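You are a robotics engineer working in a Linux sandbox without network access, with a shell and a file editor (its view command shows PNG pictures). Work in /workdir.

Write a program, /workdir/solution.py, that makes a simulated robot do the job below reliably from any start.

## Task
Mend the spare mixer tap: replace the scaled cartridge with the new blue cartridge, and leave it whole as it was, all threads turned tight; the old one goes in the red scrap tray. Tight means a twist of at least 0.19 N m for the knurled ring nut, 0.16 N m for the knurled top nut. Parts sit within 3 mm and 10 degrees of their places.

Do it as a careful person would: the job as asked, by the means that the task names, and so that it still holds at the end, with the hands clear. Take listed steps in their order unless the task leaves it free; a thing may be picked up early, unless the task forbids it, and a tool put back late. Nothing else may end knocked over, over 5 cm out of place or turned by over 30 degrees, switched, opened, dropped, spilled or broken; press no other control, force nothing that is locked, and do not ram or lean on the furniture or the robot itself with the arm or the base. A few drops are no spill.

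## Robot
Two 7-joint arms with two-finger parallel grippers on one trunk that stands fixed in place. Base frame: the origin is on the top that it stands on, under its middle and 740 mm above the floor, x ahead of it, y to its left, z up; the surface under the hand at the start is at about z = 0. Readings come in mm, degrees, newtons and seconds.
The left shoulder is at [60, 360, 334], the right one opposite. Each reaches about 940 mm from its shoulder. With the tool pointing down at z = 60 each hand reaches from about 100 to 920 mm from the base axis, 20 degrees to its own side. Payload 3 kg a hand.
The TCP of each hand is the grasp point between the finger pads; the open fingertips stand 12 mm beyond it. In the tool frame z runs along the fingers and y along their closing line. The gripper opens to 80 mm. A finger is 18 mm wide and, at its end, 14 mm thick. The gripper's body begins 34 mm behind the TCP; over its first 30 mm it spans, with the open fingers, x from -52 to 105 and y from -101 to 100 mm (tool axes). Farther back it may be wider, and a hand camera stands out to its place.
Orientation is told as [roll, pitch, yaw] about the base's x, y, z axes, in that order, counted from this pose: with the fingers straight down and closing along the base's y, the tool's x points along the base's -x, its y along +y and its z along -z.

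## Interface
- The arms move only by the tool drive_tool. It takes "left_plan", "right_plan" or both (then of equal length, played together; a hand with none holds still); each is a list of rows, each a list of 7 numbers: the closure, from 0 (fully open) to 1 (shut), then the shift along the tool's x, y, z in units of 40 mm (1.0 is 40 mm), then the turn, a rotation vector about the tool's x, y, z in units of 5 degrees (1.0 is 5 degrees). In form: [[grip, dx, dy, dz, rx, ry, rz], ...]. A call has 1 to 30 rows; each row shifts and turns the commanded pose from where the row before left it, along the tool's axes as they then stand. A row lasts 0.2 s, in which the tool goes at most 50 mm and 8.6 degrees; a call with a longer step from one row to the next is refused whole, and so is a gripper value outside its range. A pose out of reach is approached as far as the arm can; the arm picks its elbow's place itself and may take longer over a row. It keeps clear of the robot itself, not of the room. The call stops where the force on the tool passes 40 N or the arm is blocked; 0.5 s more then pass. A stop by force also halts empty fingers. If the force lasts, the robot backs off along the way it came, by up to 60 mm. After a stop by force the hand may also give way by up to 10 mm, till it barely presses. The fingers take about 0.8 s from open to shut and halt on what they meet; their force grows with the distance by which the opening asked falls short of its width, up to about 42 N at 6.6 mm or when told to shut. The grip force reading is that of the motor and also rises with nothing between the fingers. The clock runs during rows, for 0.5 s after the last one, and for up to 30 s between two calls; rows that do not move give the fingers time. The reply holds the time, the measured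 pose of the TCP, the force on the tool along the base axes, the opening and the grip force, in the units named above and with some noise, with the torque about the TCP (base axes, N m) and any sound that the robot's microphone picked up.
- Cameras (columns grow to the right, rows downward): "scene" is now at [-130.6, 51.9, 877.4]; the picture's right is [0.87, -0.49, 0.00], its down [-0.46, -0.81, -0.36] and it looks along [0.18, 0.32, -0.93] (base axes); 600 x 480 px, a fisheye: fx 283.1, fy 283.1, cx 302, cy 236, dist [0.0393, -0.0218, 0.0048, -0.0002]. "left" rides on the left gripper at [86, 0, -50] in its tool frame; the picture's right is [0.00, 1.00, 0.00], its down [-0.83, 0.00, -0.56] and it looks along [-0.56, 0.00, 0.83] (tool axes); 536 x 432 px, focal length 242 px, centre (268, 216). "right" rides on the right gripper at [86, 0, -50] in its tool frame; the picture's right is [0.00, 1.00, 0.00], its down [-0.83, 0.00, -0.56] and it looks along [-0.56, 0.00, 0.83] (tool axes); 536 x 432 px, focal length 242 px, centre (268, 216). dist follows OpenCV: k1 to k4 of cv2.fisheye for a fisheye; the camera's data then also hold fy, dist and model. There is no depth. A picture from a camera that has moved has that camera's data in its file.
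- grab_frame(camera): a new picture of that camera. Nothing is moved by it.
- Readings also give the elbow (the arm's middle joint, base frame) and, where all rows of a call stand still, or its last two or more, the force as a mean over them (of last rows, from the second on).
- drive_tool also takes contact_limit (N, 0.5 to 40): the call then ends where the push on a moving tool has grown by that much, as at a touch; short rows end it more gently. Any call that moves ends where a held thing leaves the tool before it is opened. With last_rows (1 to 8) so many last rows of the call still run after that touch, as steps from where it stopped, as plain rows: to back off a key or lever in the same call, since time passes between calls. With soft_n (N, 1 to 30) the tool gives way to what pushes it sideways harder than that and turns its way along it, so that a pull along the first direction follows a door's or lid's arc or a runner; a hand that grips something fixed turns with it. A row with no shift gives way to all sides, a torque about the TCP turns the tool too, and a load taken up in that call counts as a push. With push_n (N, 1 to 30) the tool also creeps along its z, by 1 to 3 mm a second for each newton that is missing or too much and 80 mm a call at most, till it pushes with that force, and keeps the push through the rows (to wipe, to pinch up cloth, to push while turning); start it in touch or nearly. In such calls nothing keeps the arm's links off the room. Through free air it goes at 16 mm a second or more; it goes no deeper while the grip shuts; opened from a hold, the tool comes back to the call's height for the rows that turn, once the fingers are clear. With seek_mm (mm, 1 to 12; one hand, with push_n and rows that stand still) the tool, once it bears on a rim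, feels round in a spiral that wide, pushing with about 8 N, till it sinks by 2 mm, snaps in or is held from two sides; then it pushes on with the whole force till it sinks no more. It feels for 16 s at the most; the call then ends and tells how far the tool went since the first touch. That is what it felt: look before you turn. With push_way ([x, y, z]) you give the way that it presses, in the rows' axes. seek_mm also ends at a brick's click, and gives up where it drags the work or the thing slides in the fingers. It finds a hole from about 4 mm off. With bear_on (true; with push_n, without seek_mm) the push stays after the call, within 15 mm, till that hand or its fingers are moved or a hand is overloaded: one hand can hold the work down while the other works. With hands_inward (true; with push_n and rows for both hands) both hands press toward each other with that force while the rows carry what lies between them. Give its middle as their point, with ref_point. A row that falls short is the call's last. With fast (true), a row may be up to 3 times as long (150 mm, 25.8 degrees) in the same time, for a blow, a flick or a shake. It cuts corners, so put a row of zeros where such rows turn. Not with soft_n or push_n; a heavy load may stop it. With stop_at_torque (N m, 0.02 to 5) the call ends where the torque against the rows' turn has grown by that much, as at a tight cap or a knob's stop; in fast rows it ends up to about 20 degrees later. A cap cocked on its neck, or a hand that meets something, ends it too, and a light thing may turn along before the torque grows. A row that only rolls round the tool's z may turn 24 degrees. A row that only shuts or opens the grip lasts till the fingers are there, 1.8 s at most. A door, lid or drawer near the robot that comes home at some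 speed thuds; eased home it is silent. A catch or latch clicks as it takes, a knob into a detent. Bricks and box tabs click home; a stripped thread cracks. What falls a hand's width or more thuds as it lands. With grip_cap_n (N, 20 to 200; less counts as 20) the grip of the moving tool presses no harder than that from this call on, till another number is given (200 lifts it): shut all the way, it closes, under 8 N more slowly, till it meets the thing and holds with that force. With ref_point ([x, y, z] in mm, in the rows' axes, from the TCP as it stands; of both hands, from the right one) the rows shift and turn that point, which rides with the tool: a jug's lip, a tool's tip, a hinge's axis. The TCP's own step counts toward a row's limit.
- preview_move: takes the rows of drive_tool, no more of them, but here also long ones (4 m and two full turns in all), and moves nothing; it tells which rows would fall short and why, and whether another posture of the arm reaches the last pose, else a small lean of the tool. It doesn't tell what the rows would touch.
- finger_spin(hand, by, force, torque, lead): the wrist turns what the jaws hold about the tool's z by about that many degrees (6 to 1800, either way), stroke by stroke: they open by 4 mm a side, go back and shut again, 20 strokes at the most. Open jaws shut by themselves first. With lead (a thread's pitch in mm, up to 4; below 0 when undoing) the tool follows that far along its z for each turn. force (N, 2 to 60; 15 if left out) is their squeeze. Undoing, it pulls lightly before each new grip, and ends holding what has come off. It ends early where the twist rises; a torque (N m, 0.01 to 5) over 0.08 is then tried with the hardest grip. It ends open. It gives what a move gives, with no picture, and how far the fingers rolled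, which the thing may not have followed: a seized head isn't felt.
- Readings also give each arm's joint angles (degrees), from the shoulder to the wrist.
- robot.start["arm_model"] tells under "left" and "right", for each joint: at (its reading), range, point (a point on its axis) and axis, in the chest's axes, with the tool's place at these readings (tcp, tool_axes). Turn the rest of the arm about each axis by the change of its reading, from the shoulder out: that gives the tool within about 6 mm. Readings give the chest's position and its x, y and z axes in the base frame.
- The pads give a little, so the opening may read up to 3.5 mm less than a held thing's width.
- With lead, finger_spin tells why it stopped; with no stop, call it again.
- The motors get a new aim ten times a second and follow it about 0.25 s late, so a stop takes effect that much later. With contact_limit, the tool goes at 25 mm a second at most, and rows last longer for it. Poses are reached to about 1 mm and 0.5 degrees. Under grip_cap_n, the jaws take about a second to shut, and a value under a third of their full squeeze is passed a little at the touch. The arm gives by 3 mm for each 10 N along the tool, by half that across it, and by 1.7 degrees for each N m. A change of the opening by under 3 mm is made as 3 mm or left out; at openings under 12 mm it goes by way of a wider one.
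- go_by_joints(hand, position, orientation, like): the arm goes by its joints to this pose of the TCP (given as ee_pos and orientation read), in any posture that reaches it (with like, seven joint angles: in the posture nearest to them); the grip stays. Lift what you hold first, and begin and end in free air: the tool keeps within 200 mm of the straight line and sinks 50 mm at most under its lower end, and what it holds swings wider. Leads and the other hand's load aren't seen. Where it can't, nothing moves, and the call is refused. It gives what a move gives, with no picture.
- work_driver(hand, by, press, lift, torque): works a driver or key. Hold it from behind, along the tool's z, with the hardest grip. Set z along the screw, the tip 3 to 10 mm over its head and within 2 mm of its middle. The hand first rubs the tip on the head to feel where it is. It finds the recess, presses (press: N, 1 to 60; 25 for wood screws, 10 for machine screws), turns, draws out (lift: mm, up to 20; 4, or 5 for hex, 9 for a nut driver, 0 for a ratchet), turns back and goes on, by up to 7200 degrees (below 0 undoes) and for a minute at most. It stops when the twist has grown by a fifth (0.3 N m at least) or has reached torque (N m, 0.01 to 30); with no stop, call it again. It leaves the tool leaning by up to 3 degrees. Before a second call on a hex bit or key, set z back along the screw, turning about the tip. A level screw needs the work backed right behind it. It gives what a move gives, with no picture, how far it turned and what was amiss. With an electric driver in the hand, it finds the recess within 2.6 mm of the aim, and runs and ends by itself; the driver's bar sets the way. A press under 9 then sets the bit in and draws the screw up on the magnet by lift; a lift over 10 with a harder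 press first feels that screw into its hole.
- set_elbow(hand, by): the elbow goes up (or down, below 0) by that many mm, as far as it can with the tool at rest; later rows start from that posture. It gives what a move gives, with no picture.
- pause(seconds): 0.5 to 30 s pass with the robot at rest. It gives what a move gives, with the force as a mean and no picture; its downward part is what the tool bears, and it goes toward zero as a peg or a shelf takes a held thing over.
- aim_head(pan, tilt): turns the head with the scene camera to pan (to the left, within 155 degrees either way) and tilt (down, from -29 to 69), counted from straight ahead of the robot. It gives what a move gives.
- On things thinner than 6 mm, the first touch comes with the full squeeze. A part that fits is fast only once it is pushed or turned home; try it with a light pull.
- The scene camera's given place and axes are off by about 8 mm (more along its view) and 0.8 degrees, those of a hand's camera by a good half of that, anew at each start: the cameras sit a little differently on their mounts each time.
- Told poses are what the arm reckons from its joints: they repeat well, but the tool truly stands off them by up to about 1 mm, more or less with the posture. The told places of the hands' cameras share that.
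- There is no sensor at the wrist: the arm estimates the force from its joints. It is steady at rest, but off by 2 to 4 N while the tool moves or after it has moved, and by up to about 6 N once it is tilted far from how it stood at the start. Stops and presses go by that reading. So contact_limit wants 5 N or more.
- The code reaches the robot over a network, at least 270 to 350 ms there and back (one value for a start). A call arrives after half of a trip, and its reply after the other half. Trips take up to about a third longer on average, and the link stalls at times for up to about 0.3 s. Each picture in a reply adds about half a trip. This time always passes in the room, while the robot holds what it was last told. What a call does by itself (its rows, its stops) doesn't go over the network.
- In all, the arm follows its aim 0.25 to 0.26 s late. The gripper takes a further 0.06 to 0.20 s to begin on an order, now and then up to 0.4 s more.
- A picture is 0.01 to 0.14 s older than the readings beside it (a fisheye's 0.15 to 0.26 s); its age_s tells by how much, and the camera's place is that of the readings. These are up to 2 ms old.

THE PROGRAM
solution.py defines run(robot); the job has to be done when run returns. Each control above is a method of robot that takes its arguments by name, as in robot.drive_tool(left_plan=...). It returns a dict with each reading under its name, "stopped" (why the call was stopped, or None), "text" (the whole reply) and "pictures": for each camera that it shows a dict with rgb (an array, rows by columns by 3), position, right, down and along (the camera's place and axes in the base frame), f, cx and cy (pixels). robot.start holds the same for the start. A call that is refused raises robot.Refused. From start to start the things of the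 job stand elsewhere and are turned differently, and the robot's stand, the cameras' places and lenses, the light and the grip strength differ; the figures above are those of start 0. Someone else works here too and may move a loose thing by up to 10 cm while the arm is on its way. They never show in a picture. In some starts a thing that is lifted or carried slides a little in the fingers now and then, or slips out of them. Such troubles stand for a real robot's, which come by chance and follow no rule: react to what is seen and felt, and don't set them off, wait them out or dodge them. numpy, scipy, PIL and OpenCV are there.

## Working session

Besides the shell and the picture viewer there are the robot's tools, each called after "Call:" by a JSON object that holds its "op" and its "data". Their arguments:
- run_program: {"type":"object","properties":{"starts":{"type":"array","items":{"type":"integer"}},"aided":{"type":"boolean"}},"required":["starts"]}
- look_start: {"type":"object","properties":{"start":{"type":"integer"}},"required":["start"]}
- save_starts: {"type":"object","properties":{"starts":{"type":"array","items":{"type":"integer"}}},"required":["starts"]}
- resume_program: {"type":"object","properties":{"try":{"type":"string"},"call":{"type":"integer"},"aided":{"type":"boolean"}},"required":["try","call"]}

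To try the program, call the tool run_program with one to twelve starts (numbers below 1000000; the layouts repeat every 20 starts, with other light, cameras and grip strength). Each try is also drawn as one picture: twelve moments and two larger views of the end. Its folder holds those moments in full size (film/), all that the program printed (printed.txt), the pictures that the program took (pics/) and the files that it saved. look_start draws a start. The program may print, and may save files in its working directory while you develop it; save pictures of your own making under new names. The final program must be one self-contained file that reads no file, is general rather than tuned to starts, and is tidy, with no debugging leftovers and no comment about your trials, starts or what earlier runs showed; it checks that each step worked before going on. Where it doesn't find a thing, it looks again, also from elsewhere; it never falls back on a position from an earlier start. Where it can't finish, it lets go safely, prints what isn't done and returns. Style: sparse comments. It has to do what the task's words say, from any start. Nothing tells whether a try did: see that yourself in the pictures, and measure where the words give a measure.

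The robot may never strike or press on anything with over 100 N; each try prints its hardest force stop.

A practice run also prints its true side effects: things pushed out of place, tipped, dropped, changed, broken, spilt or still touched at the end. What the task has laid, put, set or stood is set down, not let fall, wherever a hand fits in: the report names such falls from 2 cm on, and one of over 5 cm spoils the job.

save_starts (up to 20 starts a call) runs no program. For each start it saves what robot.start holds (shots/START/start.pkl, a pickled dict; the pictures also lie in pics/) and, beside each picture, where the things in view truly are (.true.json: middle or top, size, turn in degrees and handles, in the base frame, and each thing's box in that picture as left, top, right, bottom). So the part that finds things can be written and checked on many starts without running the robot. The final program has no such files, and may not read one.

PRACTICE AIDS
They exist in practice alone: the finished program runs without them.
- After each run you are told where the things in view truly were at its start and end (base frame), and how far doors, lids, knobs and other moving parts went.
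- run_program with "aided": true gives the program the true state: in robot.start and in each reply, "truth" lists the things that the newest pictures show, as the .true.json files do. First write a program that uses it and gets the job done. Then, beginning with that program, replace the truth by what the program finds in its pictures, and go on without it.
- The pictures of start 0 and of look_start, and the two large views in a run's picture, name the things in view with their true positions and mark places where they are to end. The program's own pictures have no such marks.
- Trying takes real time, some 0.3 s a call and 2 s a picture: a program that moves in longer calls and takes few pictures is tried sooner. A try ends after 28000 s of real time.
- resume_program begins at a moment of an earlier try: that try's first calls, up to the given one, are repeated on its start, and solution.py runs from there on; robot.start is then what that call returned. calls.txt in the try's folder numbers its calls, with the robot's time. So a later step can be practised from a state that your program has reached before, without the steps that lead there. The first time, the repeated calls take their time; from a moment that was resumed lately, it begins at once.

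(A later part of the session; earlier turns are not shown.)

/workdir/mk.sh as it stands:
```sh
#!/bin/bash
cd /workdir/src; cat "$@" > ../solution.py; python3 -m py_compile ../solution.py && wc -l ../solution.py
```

Call:
{"op": "run_program", "data": {"starts": [108,96,128,116,110,123,127,113,117,118,122,120], "aided": true}}

```text
start 108: the program ran to its end; ended at 913 s after 520 calls; force stops 0; side effects: none; picture: runs/038_start108/film.png
truly, at the start (base frame, mm): blue cartridge middle [103.0, 178.0, 36.0], turned -69.0 degrees; loose chrome lever middle [232.0, 85.0, 125.0], turned -90.0 degrees; chrome dome middle [232.0, 45.0, 103.0], turned -90.0 degrees; knurled top nut middle [232.0, 45.0, 141.0], turned -90.0 degrees; mend scrap top [232.0, 285.0, 4.0], turned -90.0 degrees; tap leaflet middle [472.0, 177.0, 133.0], turned -103.0 degrees; vent tube middle [412.0, -93.0, 51.0], turned 90.0 degrees; vent tube middle [412.0, -155.0, 51.0], turned 90.0 degrees; pan support middle [297.0, 600.0, 22.0], turned -70.0 degrees; vent stand middle [412.0, -155.0, 23.0], turned -90.0 degrees; red scrap tray middle [232.0, 285.0, 13.0], turned -90.0 degrees; vent tube middle [412.0, -217.0, 51.0], turned 90.0 degrees; green baby bottle middle [307.0, -100.0, 55.0], turned -70.0 degrees
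truly, at the end (base frame, mm): loose chrome lever middle [233.0, 84.0, 125.0], turned -91.0 degrees; chrome dome middle [232.0, 45.0, 103.0], turned -91.0 degrees; knurled top nut middle [232.0, 45.0, 141.0], turned 125.0 degrees; scaled cartridge middle [230.0, 280.0, 40.0], turned -45.0 degrees; mend scrap top [232.0, 285.0, 4.0], turned -90.0 degrees; red scrap tray middle [232.0, 285.0, 13.0], turned -90.0 degrees; tap leaflet middle [472.0, 177.0, 133.0], turned -103.0 degrees; pan support middle [297.0, 600.0, 22.0], turned -70.0 degrees; coffee pot ring middle [122.0, 610.0, 6.0], turned 90.0 degrees
The tap is mended.

start 96: the program ran to its end; ended at 768 s after 513 calls; force stops 0; side effects: none; picture: runs/038_start96/film.png
truly, at the start (base frame, mm): blue cartridge middle [380.0, -20.0, 36.0], turned -36.0 degrees; loose chrome lever middle [282.0, 85.0, 125.0], turned -90.0 degrees; chrome dome middle [282.0, 45.0, 103.0], turned -90.0 degrees; knurled top nut middle [282.0, 45.0, 141.0], turned -90.0 degrees; mend scrap top [151.0, 208.0, 4.0], turned 8.0 degrees; vent tube middle [462.0, -93.0, 51.0], turned 90.0 degrees; vent tube middle [462.0, -155.0, 51.0], turned 90.0 degrees; vent tube middle [462.0, -217.0, 51.0], turned 90.0 degrees; tap leaflet middle [534.0, 196.0, 133.0], turned -90.0 degrees; vent stand middle [462.0, -155.0, 23.0], turned -90.0 degrees; green baby bottle middle [357.0, -100.0, 55.0], turned -70.0 degrees; pan support middle [347.0, 600.0, 22.0], turned -70.0 degrees; yellow baby bottle middle [357.0, -183.0, 55.0], turned -50.0 degrees; baby bottle leaflet middle [631.0, -405.0, 133.0], turned -90.0 degrees
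truly, at the end (base frame, mm): blue cartridge middle [281.0, 45.0, 107.0], turned -90.0 degrees; loose chrome lever middle [130.0, 65.0, 8.0], turned 60.0 degrees; knurled ring nut middle [307.0, 169.0, 8.0], turned 66.0 degrees; chrome dome middle [340.0, 251.0, 14.0], turned -45.0 degrees; knurled top nut middle [280.0, 330.0, 8.0], turned -88.0 degrees; scaled cartridge middle [151.0, 206.0, 40.0], turned -48.0 degrees; mend scrap top [151.0, 208.0, 4.0], turned 8.0 degrees; tap leaflet middle [534.0, 196.0, 133.0], turned -90.0 degrees; red scrap tray middle [151.0, 208.0, 13.0], turned 8.0 degrees; green baby bottle middle [357.0, -100.0, 55.0], turned -70.0 degrees; yellow hood middle [247.0, -93.0, 23.0], turned 90.0 degrees; vent tube middle [462.0, -93.0, 51.0], turned 90.0 degrees; vent tube middle [462.0, -155.0, 51.0], turned 90.0 degrees; yellow baby bottle middle [357.0, -183.0, 55.0], turned -50.0 degrees; pink collar middle [247.0, -171.0, 10.0], turned 90.0 degrees; vent stand middle [462.0, -155.0, 23.0], turned -90.0 degrees
Stopped: the ring nut could not be picked up. Not done: fitting the ring nut; fitting the dome; fitting the lever; fitting the top nut; setting the lever straight; checking the tray

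start 128: the program ran to its end; ended at 892 s after 502 calls; force stops 0; side effects: none; picture: runs/038_start128/film.png
truly, at the start (base frame, mm): blue cartridge middle [103.0, 178.0, 36.0], turned -69.0 degrees; loose chrome lever middle [232.0, 85.0, 125.0], turned -90.0 degrees; chrome dome middle [232.0, 45.0, 103.0], turned -90.0 degrees; knurled top nut middle [232.0, 45.0, 141.0], turned -90.0 degrees; mend scrap top [232.0, 285.0, 4.0], turned -90.0 degrees; tap leaflet middle [472.0, 177.0, 133.0], turned -103.0 degrees; vent tube middle [412.0, -93.0, 51.0], turned 90.0 degrees; vent tube middle [412.0, -155.0, 51.0], turned 90.0 degrees; pan support middle [297.0, 600.0, 22.0], turned -70.0 degrees; green baby bottle middle [307.0, -100.0, 55.0], turned -70.0 degrees; vent tube middle [412.0, -217.0, 51.0], turned 90.0 degrees; vent stand middle [412.0, -155.0, 23.0], turned -90.0 degrees; yellow baby bottle middle [307.0, -183.0, 55.0], turned -50.0 degrees
truly, at the end (base frame, mm): loose chrome lever middle [231.0, 84.0, 125.0], turned -89.0 degrees; chrome dome middle [232.0, 45.0, 103.0], turned -90.0 degrees; knurled top nut middle [232.0, 45.0, 141.0], turned 129.0 degrees; scaled cartridge middle [228.0, 282.0, 40.0], turned -45.0 degrees; mend scrap top [232.0, 285.0, 4.0], turned -90.0 degrees; red scrap tray middle [232.0, 285.0, 13.0], turned -90.0 degrees; tap leaflet middle [472.0, 177.0, 133.0], turned -103.0 degrees; pan support middle [297.0, 600.0, 22.0], turned -70.0 degrees; coffee pot ring middle [122.0, 610.0, 6.0], turned 90.0 degrees
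The tap is mended.

start 116: the program ran to its end; ended at 863 s after 513 calls; force stops 0; side effects: none; picture: runs/038_start116/film.png
truly, at the start (base frame, mm): blue cartridge middle [380.0, -20.0, 36.0], turned -36.0 degrees; loose chrome lever middle [282.0, 85.0, 125.0], turned -90.0 degrees; chrome dome middle [282.0, 45.0, 103.0], turned -90.0 degrees; knurled top nut middle [282.0, 45.0, 141.0], turned -90.0 degrees; mend scrap top [151.0, 208.0, 4.0], turned 8.0 degrees; vent tube middle [462.0, -93.0, 51.0], turned 90.0 degrees; vent tube middle [462.0, -155.0, 51.0], turned 90.0 degrees; vent tube middle [462.0, -217.0, 51.0], turned 90.0 degrees; tap leaflet middle [533.0, 196.0, 133.0], turned -90.0 degrees; vent stand middle [462.0, -155.0, 23.0], turned -90.0 degrees; green baby bottle middle [357.0, -100.0, 55.0], turned -70.0 degrees; yellow baby bottle middle [357.0, -183.0, 55.0], turned -50.0 degrees; baby bottle leaflet middle [631.0, -405.0, 133.0], turned -90.0 degrees; yellow hood middle [247.0, -93.0, 23.0], turned 90.0 degrees; pink collar middle [247.0, -171.0, 10.0], turned 90.0 degrees; pan support middle [347.0, 600.0, 22.0], turned -70.0 degrees
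truly, at the end (base frame, mm): blue cartridge middle [281.0, 45.0, 107.0], turned -90.0 degrees; loose chrome lever middle [282.0, 85.0, 123.0], turned -90.0 degrees; chrome dome middle [282.0, 45.0, 103.0], turned -100.0 degrees; knurled top nut middle [319.0, 114.0, 26.0], turned -91.0 degrees; scaled cartridge middle [151.0, 205.0, 40.0], turned -51.0 degrees; mend scrap top [151.0, 208.0, 4.0], turned 8.0 degrees; red scrap tray middle [151.0, 208.0, 13.0], turned 8.0 degrees; yellow hood middle [247.0, -93.0, 23.0], turned 90.0 degrees; tap leaflet middle [533.0, 196.0, 133.0], turned -90.0 degrees; pink collar middle [247.0, -171.0, 10.0], turned 90.0 degrees; yellow baby bottle middle [357.0, -183.0, 55.0], turned -50.0 degrees
Stopped: the top nut has fallen over and cannot be stood up. Not done: fitting the top nut; setting the lever straight; checking the tray

start 110: the program ran to its end; ended at 1048 s after 624 calls; force stops 0; side effects: none; picture: runs/038_start110/film.png
truly, at the start (base frame, mm): blue cartridge middle [199.0, 222.0, 36.0], turned -51.0 degrees; loose chrome lever middle [232.0, 135.0, 125.0], turned -90.0 degrees; chrome dome middle [232.0, 95.0, 103.0], turned -90.0 degrees; knurled top nut middle [232.0, 95.0, 141.0], turned -90.0 degrees; mend scrap top [232.0, 335.0, 4.0], turned -90.0 degrees; vent tube middle [412.0, -43.0, 51.0], turned 90.0 degrees; vent tube middle [412.0, -105.0, 51.0], turned 90.0 degrees; tap leaflet middle [580.0, 278.0, 133.0], turned -89.0 degrees; pan support middle [297.0, 650.0, 22.0], turned -70.0 degrees; vent tube middle [412.0, -167.0, 51.0], turned 90.0 degrees; vent stand middle [412.0, -105.0, 23.0], turned -90.0 degrees; green baby bottle middle [307.0, -50.0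, 55.0], turned -70.0 degrees; red scrap tray middle [232.0, 335.0, 13.0], turned -90.0 degrees
truly, at the end (base frame, mm): loose chrome lever middle [232.0, 134.0, 125.0], turned -90.0 degrees; chrome dome middle [232.0, 95.0, 103.0], turned -91.0 degrees; knurled top nut middle [232.0, 95.0, 141.0], turned 129.0 degrees; scaled cartridge middle [231.0, 318.0, 40.0], turned -22.0 degrees; mend scrap top [232.0, 335.0, 4.0], turned -90.0 degrees; red scrap tray middle [232.0, 335.0, 13.0], turned -90.0 degrees; tap leaflet middle [580.0, 278.0, 133.0], turned -89.0 degrees; pan support middle [297.0, 650.0, 22.0], turned -70.0 degrees; coffee pot ring middle [122.0, 660.0, 6.0], turned 90.0 degrees
The tap is mended.

start 123: the program ran to its end; ended at 860 s after 495 calls; force stops 0; side effects: none; picture: runs/038_start123/film.png
truly, at the start (base frame, mm): blue cartridge middle [389.0, -26.0, 36.0], turned -111.0 degrees; loose chrome lever middle [282.0, 85.0, 125.0], turned -90.0 degrees; chrome dome middle [282.0, 45.0, 103.0], turned -90.0 degrees; knurled top nut middle [282.0, 45.0, 141.0], turned -90.0 degrees; mend scrap top [282.0, 285.0, 4.0], turned -90.0 degrees; vent tube middle [462.0, -93.0, 51.0], turned 90.0 degrees; tap leaflet middle [559.0, 237.0, 133.0], turned -83.0 degrees; vent tube middle [462.0, -155.0, 51.0], turned 90.0 degrees; vent tube middle [462.0, -217.0, 51.0], turned 90.0 degrees; vent stand middle [462.0, -155.0, 23.0], turned -90.0 degrees; green baby bottle middle [357.0, -100.0, 55.0], turned -70.0 degrees
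truly, at the end (base frame, mm): loose chrome lever middle [283.0, 84.0, 125.0], turned -91.0 degrees; chrome dome middle [282.0, 45.0, 103.0], turned -90.0 degrees; knurled top nut middle [282.0, 45.0, 141.0], turned 127.0 degrees; scaled cartridge middle [279.0, 281.0, 40.0], turned -82.0 degrees; red scrap tray middle [282.0, 285.0, 13.0], turned -90.0 degrees; coffee pot ring middle [172.0, 610.0, 6.0], turned 90.0 degrees; pan support middle [347.0, 600.0, 22.0], turned -70.0 degrees; tap leaflet middle [559.0, 237.0, 133.0], turned -83.0 degrees; yellow hood middle [247.0, -93.0, 23.0], turned 90.0 degrees
The tap is mended.

start 127: the program ran to its end; ended at 942 s after 537 calls; force stops 0; side effects: none; picture: runs/038_start127/film.png
truly, at the start (base frame, mm): blue cartridge middle [384.0, 281.0, 36.0], turned 162.0 degrees; loose chrome lever middle [282.0, 385.0, 125.0], turned -90.0 degrees; chrome dome middle [282.0, 345.0, 103.0], turned -90.0 degrees; knurled top nut middle [282.0, 345.0, 141.0], turned -90.0 degrees; vent tube middle [462.0, 83.0, 51.0], turned 90.0 degrees; vent tube middle [462.0, 145.0, 51.0], turned 90.0 degrees; baby bottle leaflet middle [631.0, -105.0, 133.0], turned -90.0 degrees; tap leaflet middle [560.0, 505.0, 133.0], turned -82.0 degrees; vent tube middle [462.0, 207.0, 51.0], turned 90.0 degrees; yellow baby bottle middle [357.0, 117.0, 55.0], turned -50.0 degrees; vent stand middle [462.0, 145.0, 23.0], turned -90.0 degrees; bottle holder middle [357.0, -105.0, 16.0], turned -90.0 degrees; green baby bottle middle [357.0, 200.0, 55.0], turned -70.0 degrees; green hood middle [247.0, -27.0, 23.0], turned 90.0 degrees; teat middle [247.0, 51.0, 19.0], turned 90.0 degrees; teat middle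 [247.0, -105.0, 19.0], turned 90.0 degrees
truly, at the end (base frame, mm): loose chrome lever middle [281.0, 384.0, 125.0], turned -90.0 degrees; chrome dome middle [282.0, 345.0, 103.0], turned -90.0 degrees; knurled top nut middle [282.0, 345.0, 141.0], turned 135.0 degrees; scaled cartridge middle [208.0, 568.0, 40.0], turned -19.0 degrees; red scrap tray middle [208.0, 570.0, 13.0], turned 87.0 degrees; coffee pot ring middle [172.0, 910.0, 6.0], turned 90.0 degrees; baby bottle leaflet middle [631.0, -105.0, 133.0], turned -90.0 degrees; pan support middle [347.0, 900.0, 22.0], turned -70.0 degrees; pink baby bottle middle [357.0, -330.0, 55.0], turned -90.0 degrees; tap leaflet middle [560.0, 505.0, 133.0], turned -82.0 degrees; bottle holder middle [357.0, -105.0, 16.0], turned -90.0 degrees; vent tube middle [462.0, 83.0, 51.0], turned 90.0 degrees
The tap is mended.

start 113: the program ran to its end; ended at 1082 s after 570 calls; force stops 0; side effects: none; picture: runs/038_start113/film.png
truly, at the start (base frame, mm): loose chrome lever middle [282.0, 385.0, 125.0], turned -90.0 degrees; chrome dome middle [282.0, 345.0, 103.0], turned -90.0 degrees; knurled top nut middle [282.0, 345.0, 141.0], turned -90.0 degrees; tap leaflet middle [512.0, 494.0, 133.0], turned -75.0 degrees; vent tube middle [462.0, 83.0, 51.0], turned 90.0 degrees; vent tube middle [462.0, 145.0, 51.0], turned 90.0 degrees; vent tube middle [462.0, 207.0, 51.0], turned 90.0 degrees; yellow baby bottle middle [357.0, 117.0, 55.0], turned -50.0 degrees; vent stand middle [462.0, 145.0, 23.0], turned -90.0 degrees; red scrap tray middle [282.0, 585.0, 13.0], turned -90.0 degrees; baby bottle leaflet middle [631.0, -105.0, 133.0], turned -90.0 degrees; green baby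 bottle middle [357.0, 200.0, 55.0], turned -70.0 degrees; bottle holder middle [357.0, -105.0, 16.0], turned -90.0 degrees; green hood middle [247.0, -27.0, 23.0], turned 90.0 degrees; teat middle [247.0, 51.0, 19.0], turned 90.0 degrees
truly, at the end (base frame, mm): loose chrome lever middle [282.0, 384.0, 125.0], turned -89.0 degrees; chrome dome middle [282.0, 345.0, 103.0], turned -89.0 degrees; knurled top nut middle [282.0, 345.0, 141.0], turned 125.0 degrees; scaled cartridge middle [281.0, 583.0, 40.0], turned 52.0 degrees; mend scrap top [282.0, 585.0, 4.0], turned -90.0 degrees; red scrap tray middle [282.0, 585.0, 13.0], turned -90.0 degrees; coffee pot ring middle [172.0, 910.0, 6.0], turned 90.0 degrees; pan support middle [347.0, 900.0, 22.0], turned -70.0 degrees; tap leaflet middle [512.0, 494.0, 133.0], turned -75.0 degrees; baby bottle leaflet middle [631.0, -105.0, 133.0], turned -90.0 degrees; pink baby bottle middle [357.0, -330.0, 55.0], turned -90.0 degrees; bottle holder middle [357.0, -105.0, 16.0], turned -90.0 degrees; vent tube middle [462.0, 83.0, 51.0], turned 90.0 degrees
The tap is mended.

start 117: the program ran to its end; ended at 893 s after 485 calls; force stops 0; side effects: none; picture: runs/038_start117/film.png
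truly, at the start (base frame, mm): blue cartridge middle [162.0, 236.0, 36.0], turned -117.0 degrees; loose chrome lever middle [282.0, 85.0, 125.0], turned -90.0 degrees; chrome dome middle [282.0, 45.0, 103.0], turned -90.0 degrees; knurled top nut middle [282.0, 45.0, 141.0], turned -90.0 degrees; mend scrap top [282.0, 285.0, 4.0], turned -90.0 degrees; vent tube middle [462.0, -93.0, 51.0], turned 90.0 degrees; vent tube middle [462.0, -155.0, 51.0], turned 90.0 degrees; vent tube middle [462.0, -217.0, 51.0], turned 90.0 degrees; green baby bottle middle [357.0, -100.0, 55.0], turned -70.0 degrees; tap leaflet middle [532.0, 187.0, 133.0], turned -100.0 degrees; vent stand middle [462.0, -155.0, 23.0], turned -90.0 degrees; yellow baby bottle middle [357.0, -183.0, 55.0], turned -50.0 degrees; pan support middle [347.0, 600.0, 22.0], turned -70.0 degrees; yellow hood middle [247.0, -93.0, 23.0], turned 90.0 degrees
truly, at the end (base frame, mm): loose chrome lever middle [282.0, 84.0, 125.0], turned -91.0 degrees; chrome dome middle [282.0, 45.0, 103.0], turned -90.0 degrees; knurled top nut middle [282.0, 45.0, 141.0], turned 127.0 degrees; scaled cartridge middle [279.0, 285.0, 40.0], turned -82.0 degrees; mend scrap top [282.0, 285.0, 4.0], turned -90.0 degrees; tap leaflet middle [532.0, 187.0, 133.0], turned -100.0 degrees; red scrap tray middle [282.0, 285.0, 13.0], turned -90.0 degrees; pan support middle [347.0, 600.0, 22.0], turned -70.0 degrees; vent tube middle [462.0, -93.0, 51.0], turned 90.0 degrees; green baby bottle middle [357.0, -100.0, 55.0], turned -70.0 degrees; yellow hood middle [247.0, -93.0, 23.0], turned 90.0 degrees; coffee pot ring middle [172.0, 610.0, 6.0], turned 90.0 degrees
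The tap is mended.

start 118: the program ran to its end; ended at 855 s after 506 calls; force stops 0; side effects: none; picture: runs/038_start118/film.png
truly, at the start (base frame, mm): blue cartridge middle [228.0, 262.0, 36.0], turned -125.0 degrees; loose chrome lever middle [232.0, 35.0, 125.0], turned -90.0 degrees; chrome dome middle [232.0, -5.0, 103.0], turned -90.0 degrees; knurled top nut middle [232.0, -5.0, 141.0], turned -90.0 degrees; mend scrap top [212.0, 157.0, 4.0], turned -4.0 degrees; tap leaflet middle [562.0, 29.0, 133.0], turned -88.0 degrees; vent tube middle [412.0, -143.0, 51.0], turned 90.0 degrees; vent tube middle [412.0, -205.0, 51.0], turned 90.0 degrees; vent tube middle [412.0, -267.0, 51.0], turned 90.0 degrees; vent stand middle [412.0, -205.0, 23.0], turned -90.0 degrees; pan support middle [297.0, 550.0, 22.0], turned -70.0 degrees
truly, at the end (base frame, mm): loose chrome lever middle [232.0, 34.0, 125.0], turned -90.0 degrees; chrome dome middle [232.0, -5.0, 103.0], turned -91.0 degrees; knurled top nut middle [232.0, -5.0, 141.0], turned 124.0 degrees; scaled cartridge middle [199.0, 171.0, 40.0], turned -48.0 degrees; mend scrap top [212.0, 157.0, 4.0], turned -4.0 degrees; red scrap tray middle [212.0, 157.0, 13.0], turned -4.0 degrees; tap leaflet middle [562.0, 29.0, 133.0], turned -88.0 degrees; pan support middle [297.0, 550.0, 22.0], turned -70.0 degrees; green baby bottle middle [307.0, -150.0, 55.0], turned -70.0 degrees; vent tube middle [412.0, -143.0, 51.0], turned 90.0 degrees; yellow hood middle [197.0, -143.0, 23.0], turned 90.0 degrees; coffee pot ring middle [122.0, 560.0, 6.0], turned 90.0 degrees
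The tap is mended.

start 122: the program ran to its end; ended at 1013 s after 554 calls; force stops 0; side effects: none; picture: runs/038_start122/film.png
truly, at the start (base frame, mm): loose chrome lever middle [282.0, 385.0, 125.0], turned -90.0 degrees; chrome dome middle [282.0, 345.0, 103.0], turned -90.0 degrees; knurled top nut middle [282.0, 345.0, 141.0], turned -90.0 degrees; mend scrap top [282.0, 585.0, 4.0], turned -90.0 degrees; vent tube middle [462.0, 83.0, 51.0], turned 90.0 degrees; vent tube middle [462.0, 145.0, 51.0], turned 90.0 degrees; vent tube middle [462.0, 207.0, 51.0], turned 90.0 degrees; baby bottle leaflet middle [631.0, -105.0, 133.0], turned -90.0 degrees; vent stand middle [462.0, 145.0, 23.0], turned -90.0 degrees; yellow baby bottle middle [357.0, 117.0, 55.0], turned -50.0 degrees; tap leaflet middle [628.0, 493.0, 133.0], turned -90.0 degrees; green baby bottle middle [357.0, 200.0, 55.0], turned -70.0 degrees; red scrap tray middle [282.0, 585.0, 13.0], turned -90.0 degrees; bottle holder middle [357.0, -105.0, 16.0], turned -90.0 degrees; teat middle [247.0, 51.0, 19.0], turned 90.0 degrees
truly, at the end (base frame, mm): loose chrome lever middle [281.0, 385.0, 125.0], turned -89.0 degrees; chrome dome middle [282.0, 345.0, 103.0], turned -89.0 degrees; knurled top nut middle [282.0, 345.0, 141.0], turned 124.0 degrees; scaled cartridge middle [281.0, 584.0, 40.0], turned -44.0 degrees; red scrap tray middle [282.0, 585.0, 13.0], turned -90.0 degrees; coffee pot ring middle [172.0, 910.0, 6.0], turned 90.0 degrees; pan support middle [347.0, 900.0, 22.0], turned -70.0 degrees; baby bottle leaflet middle [631.0, -105.0, 133.0], turned -90.0 degrees; pink baby bottle middle [357.0, -330.0, 55.0], turned -90.0 degrees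; bottle holder middle [357.0, -105.0, 16.0], turned -90.0 degrees; vent tube middle [462.0, 83.0, 51.0], turned 90.0 degrees; tap leaflet middle [628.0, 493.0, 133.0], turned -90.0 degrees
The tap is mended.

start 120: the program ran to its end; ended at 843 s after 498 calls; force stops 0; side effects: none; picture: runs/038_start120/film.png
truly, at the start (base frame, mm): blue cartridge middle [309.0, 180.0, 36.0], turned 177.0 degrees; loose chrome lever middle [232.0, 35.0, 125.0], turned -90.0 degrees; chrome dome middle [232.0, -5.0, 103.0], turned -90.0 degrees; knurled top nut middle [232.0, -5.0, 141.0], turned -90.0 degrees; mend scrap top [88.0, 142.0, 4.0], turned 17.0 degrees; tap leaflet middle [520.0, 120.0, 133.0], turned -94.0 degrees; vent tube middle [412.0, -143.0, 51.0], turned 90.0 degrees; vent tube middle [412.0, -205.0, 51.0], turned 90.0 degrees; vent tube middle [412.0, -267.0, 51.0], turned 90.0 degrees; vent stand middle [412.0, -205.0, 23.0], turned -90.0 degrees; green baby bottle middle [307.0, -150.0, 55.0], turned -70.0 degrees; yellow baby bottle middle [307.0, -233.0, 55.0], turned -50.0 degrees
truly, at the end (base frame, mm): loose chrome lever middle [233.0, 34.0, 125.0], turned -91.0 degrees; chrome dome middle [232.0, -5.0, 103.0], turned -90.0 degrees; knurled top nut middle [232.0, -5.0, 141.0], turned 128.0 degrees; scaled cartridge middle [89.0, 138.0, 40.0], turned -50.0 degrees; mend scrap top [88.0, 142.0, 4.0], turned 17.0 degrees; red scrap tray middle [88.0, 142.0, 13.0], turned 17.0 degrees; yellow hood middle [197.0, -143.0, 23.0], turned 90.0 degrees; tap leaflet middle [520.0, 120.0, 133.0], turned -94.0 degrees
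The tap is mended.
```

```bash
cd /workdir; python nts.py 038_start 200 | grep -v "^  T 3 3 3 3"
```

```text
== 038_start108
  340 spy dome v1 1.17p0e[-0.7 0.2] 0.57p0e[15.2 -2.3] 0.41p0e[-91.5 -26.4] moved63 tilt0
== 038_start110
  158 carry dome r at[330.8 199. 82.7] lean-0 w50.2 inhand[ 0.2 0.1 16.7] tilt1 
  160 down dome 7.2
  240 lug 198 err -21 0.00
  242 draw_out new cartridge [62. 9.5] [20 15 10 5] [330. 80. 49.]
  249 spy new cartridge v1 moved1 tilt0
  249 choice new cartridge [20 15 10 5] None
  262 lug 206 err -13 0.00
  264 draw_out new cartridge [62. 9.5] [20 15 10 5] [330. 80. 49.]
  272 spy new cartridge v1 moved1 tilt0
  288 choice new cartridge [20 15 10 5] None
  313 hold new cartridge r at[330.9 79.2 48.8] lean-0 w24.8 inhand[-1.4 -0.2 12.8] tilt0 
  320 lower new cartridge h28.5 d[ 0. -0.] F[0.5 0.3 3.6] 
  321 seek new cartridge h0.2 d[-0.3 -0.4] F[1.4 0.6 3.4] went: [0.0, -0.5, -27.9] | : it sank and bears again, or is held from two sides; the commanded pose is now the measured one
  348 dropped ring nut r at[140.7 159.6 43.9] lean-0 w0.0 inhand[ 1.9 1.5 35.9] tilt0 stopped in row 1 (right hand): the held thing left the tool; the commanded pose is now the measured one
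  465 hold dome r at[330.5 199.9 22.2] lean-0 w50.5 inhand[ 1.5 -0.1 8.2] tilt0 
  474 carry dome r at[232.4 95.4 176.9] lean-0 w50.5 inhand[ 1.6 0. 11.9] tilt1 
  476 lower dome h4.0 d[ 1. -0.1] F[ 0. -1.7 3.9] 
  477 seek dome h3.7 d[ 1.5 -0.8] F[-1.6 2.1 1.2] went: [0.6, -1.0, 0.1] | : it sank and bears again, or is held from two sides; the commanded pose is now the measured one
  479 lower dome h3.7 d[ 1.7 -0.7] F[-1.4 0.6 1.9] 
== 038_start113
  236 hold old cartridge l at[281.4 344.9 120.2] lean30 w25.0 inhand[-6.7 0.1 11.4] tilt0 
  277 hold new cartridge l at[124.2 560. 49.5] lean30 w25.0 inhand[-8.3 0.5 10.8] tilt0 
== 038_start116
  115 dropped top nut r at[293.3 163.8 159.5] lean0 w0.0 inhand[ 52.2 -20. 133.6] tilt180 stopped in row 5 (right hand): the held thing left the tool; the commanded pose is now the measured one
  131 spy top nut v1 1.20p180e[-0.2 -0.5] 0.94p0e[-0.2 -1.8] 0.62p180e[-14.6 3.3] moved56 tilt180
  144 spy top nut v2 1.35p180e[ 0.2 -0. ] 0.98p0e[ 1.3 -0.1] 0.60p90e[-1.3 0.3] moved1 tilt180
  157 carry lever r at[150.1 90.5 74.1] lean0 w37.3 inhand[ 0.7 -0.1 10.1] tilt7 
  262 draw_out new cartridge [62. 9.5] [20 15 10 5] [390. 80. 49.]
  277 dropped new cartridge r at[389.5 40.3 146.4] lean30 w0.0 inhand[-49.1 31.3 99.4] tilt0 heard: thud | stopped in row 6 (right hand): the held thing left the tool; the commanded pose is now the meas
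  291 spy new cartridge v1 1.47p0e[-0.5 -0.1] 0.53p90e[30.7 9.4] moved33 tilt0
  317 draw_out new cartridge [62. 9.5] [20 15 10 5] [390. 80. 49.]
  340 choice new cartridge [20 15 10 5] None
  511 spy top nut v2 1.40p180e[-0.1 0.5] 0.72p180e[-54.3 80.2] 0.50p180e[ -39.6 -109.9] moved0 tilt180
  T 3 3
== 038_start117
== 038_start118
== 038_start120
  200 carry ring nut r at[270.4 269.4 74.2] lean-0 w45.6 inhand[0.7 1.3 7.2] tilt0 
  293 carry ring nut r at[231.8 -5.1 169.4] lean0 w45.6 inhand[ 0.7 -0.3 6.4] tilt0 
== 038_start122
  131 spy top nut v1 0.74p0e[5.1 0.4] moved0 tilt0
  233 hold old cartridge l at[281.7 345.2 120. ] lean30 w24.9 inhand[-6.3 0.7 11.4] tilt0 
  274 hold new cartridge l at[162.3 577.8 49.2] lean30 w24.6 inhand[-7.2 0.5 11.1] tilt0 
  420 lower lever h13.4 d[0.4 0.2] F[-1.1 -3.8 1. ] 
  421 seek lever h-0.0 d[ 0. -0.] F[-0.5 -3.8 1.1] went: [-0.3, -0.5, -13.1] | : it sank and bears again, or is held from two sides; the commanded pose is now the measured one
== 038_start123
  135 carry lever r at[150.7 119.8 73.8] lean0 w37.4 inhand[ 1.6 -0.8 7.8] tilt5 
  374 lower lever h12.9 d[ 0.4 -0. ] F[ 0.9 -2.3 -0.2] 
  375 seek lever h0.2 d[ 0.8 -1.9] F[-0.4 0.9 0.3] went: [0.3, -2.3, 0.2] | : it sank and bears again, or is held from two sides; the commanded pose is now the measured one
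== 038_start127
  122 carry top nut r at[399.5 350.6 73.9] lean0 w22.9 inhand[-0.1 -0.8 5.9] tilt1 
  165 carry dome r at[169.9 69.3 81.8] lean0 w50.5 inhand[ 1.1 -0.6 9.8] tilt0 
  201 hold ring nut r at[281.9 345. 128.8] lean-0 w45.9 inhand[1.4 0.6 6.8] tilt0 
  210 carry ring nut r at[108.7 111. 74.6] lean0 w45.3 inhand[-0.3 -0.1 6.6] tilt0 
  230 hold old cartridge l at[280.9 344.9 119.7] lean30 w24.8 inhand[-7.7 0.3 10.2] tilt0 
== 038_start128
  154 carry dome r at[319.6 290.6 83.4] lean-0 w50.5 inhand[-0.6 -0.3 10.4] tilt0 
== /038_start96
  223 carry old cartridge r at[153. 206.7 133.4] lean0 w24.3 inhand[-0.3 -0.1 15.4] tilt0 
  225 down old cartridge 2.8
  243 draw_out new cartridge [73 6] [20 15 10 5] [390. 80. 49.]
  266 choice new cartridge [20 15 10 5] None
  331 spy ring nut v2 1.02p0e[ 0.3 -0.1] 0.79p0e[-122. 69.7] 0.77p0e[37.5 81.3] moved94 tilt0
  343 choice ring nut [ 0 -5 -10] (np.float64(36.599832396936065), 30)
  349 spy ring nut v1 0.44p0e[10.1 -0.2] 0.39p0e[-114.5 21.3] 0.26p0e[-122.9 57.9] moved1 tilt0
  361 choice ring nut [ 0 -5 -10] (np.float64(36.599832396936065), 30)
  367 spy ring nut v1 0.43p0e[9.9 0. ] 0.40p0e[-114.2 20.9] 0.31p0e[-118.9 50.1] moved1 tilt0
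  381 choice ring nut [ 0 -5 -10] (np.float64(36.599832396936065), 30)
  387 spy ring nut v1 0.47p0e[10.3 0.2] 0.38p0e[-114.3 21.8] 0.29p0e[-119.8 58.1] moved1 tilt0
  401 choice ring nut [ 0 -5 -10] (np.float64(36.599832396936065), 30)
  407 spy ring nut v1 0.47p0e[9.6 0.1] 0.38p0e[-114.6 21.2] 0.29p0e[-123.9 57.2] moved1 tilt0
  421 choice ring nut [ 0 -5 -10] (np.float64(36.599832396936065), 30)
  427 spy ring nut v1 0.52p0e[10. -0.] 0.40p0e[-114.6 21.9] 0.30p0e[-56.2 -66.3] moved1 tilt0
  441 choice ring nut [ 0 -5 -10] (np.float64(36.599832396936065), 30)
  447 spy ring nut v1 0.46p0e[10.2 0.3] 0.41p0e[-113.9 20.7] 0.29p0e[-119.2 60.1] moved1 tilt0
  461 choice ring nut [ 0 -5 -10] (np.float64(36.599832396936065), 30)
  467 spy ring nut v1 0.47p0e[10. 0.5] 0.41p0e[-113.8 20.4] 0.28p0e[-120.1 59.8] moved1 tilt0
  481 choice ring nut [ 0 -5 -10] (np.float64(36.599832396936065), 30)
  487 spy ring nut v1 0.49p0e[10.3 0.2] 0.41p0e[-114.1 20.3] 0.30p0e[-119.2 63.2] moved1 tilt0
  503 choice ring nut [ 0 -5 -10] (np.float64(36.599832396936065), 30)
  509 spy ring nut v1 0.47p0e[10.3 -0.1] 0.37p0e[-114.4 20.9] 0.29p0e[-55.8 -65.9] moved1 tilt0
  T 
```

```bash
cd /workdir; wc -l src/*.py; cat b.sh; ls
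```

```text
     8 src/dev0.py
    38 src/dev1.py
    39 src/dev2.py
   276 src/p1_arm.py
    97 src/p2_view.py
   269 src/p3_find.py
   120 src/p4_bench.py
    59 src/p5_parts.py
   930 src/p6_job.py
    38 src/x1.py
    25 src/x2.py
     9 src/x3.py
    10 src/x4.py
    51 src/x5.py
    42 src/x6.py
    34 src/x7.py
    35 src/x8.py
  2080 total
#!/bin/bash
cd /workdir; ./mk.sh $(cd src; ls p[0-9]*.py) "$@"
__pycache__
b.sh
ba.py
base.py
drops.py
e1.py
e2.py
e3.py
e4.py
e5.py
e6.py
e7.py
ed.py
geo.npy
hm.py
jl.py
lg.py
mk.sh
mont.py
mounts.pkl
nts.py
off.py
old
pics
runs
shots
show.sh
sim.py
solution.py
src
start0
t1.py
t10.py
t11.py
t12.py
t13.py
t14.py
t15.py
t16.py
t17.py
t18.py
t19.py
t2.py
t20.py
t21.py
t22.py
t23.py
t3.py
t4.py
t5.py
t6.py
t7.py
t8.py
t9.py
tab.py
v
```

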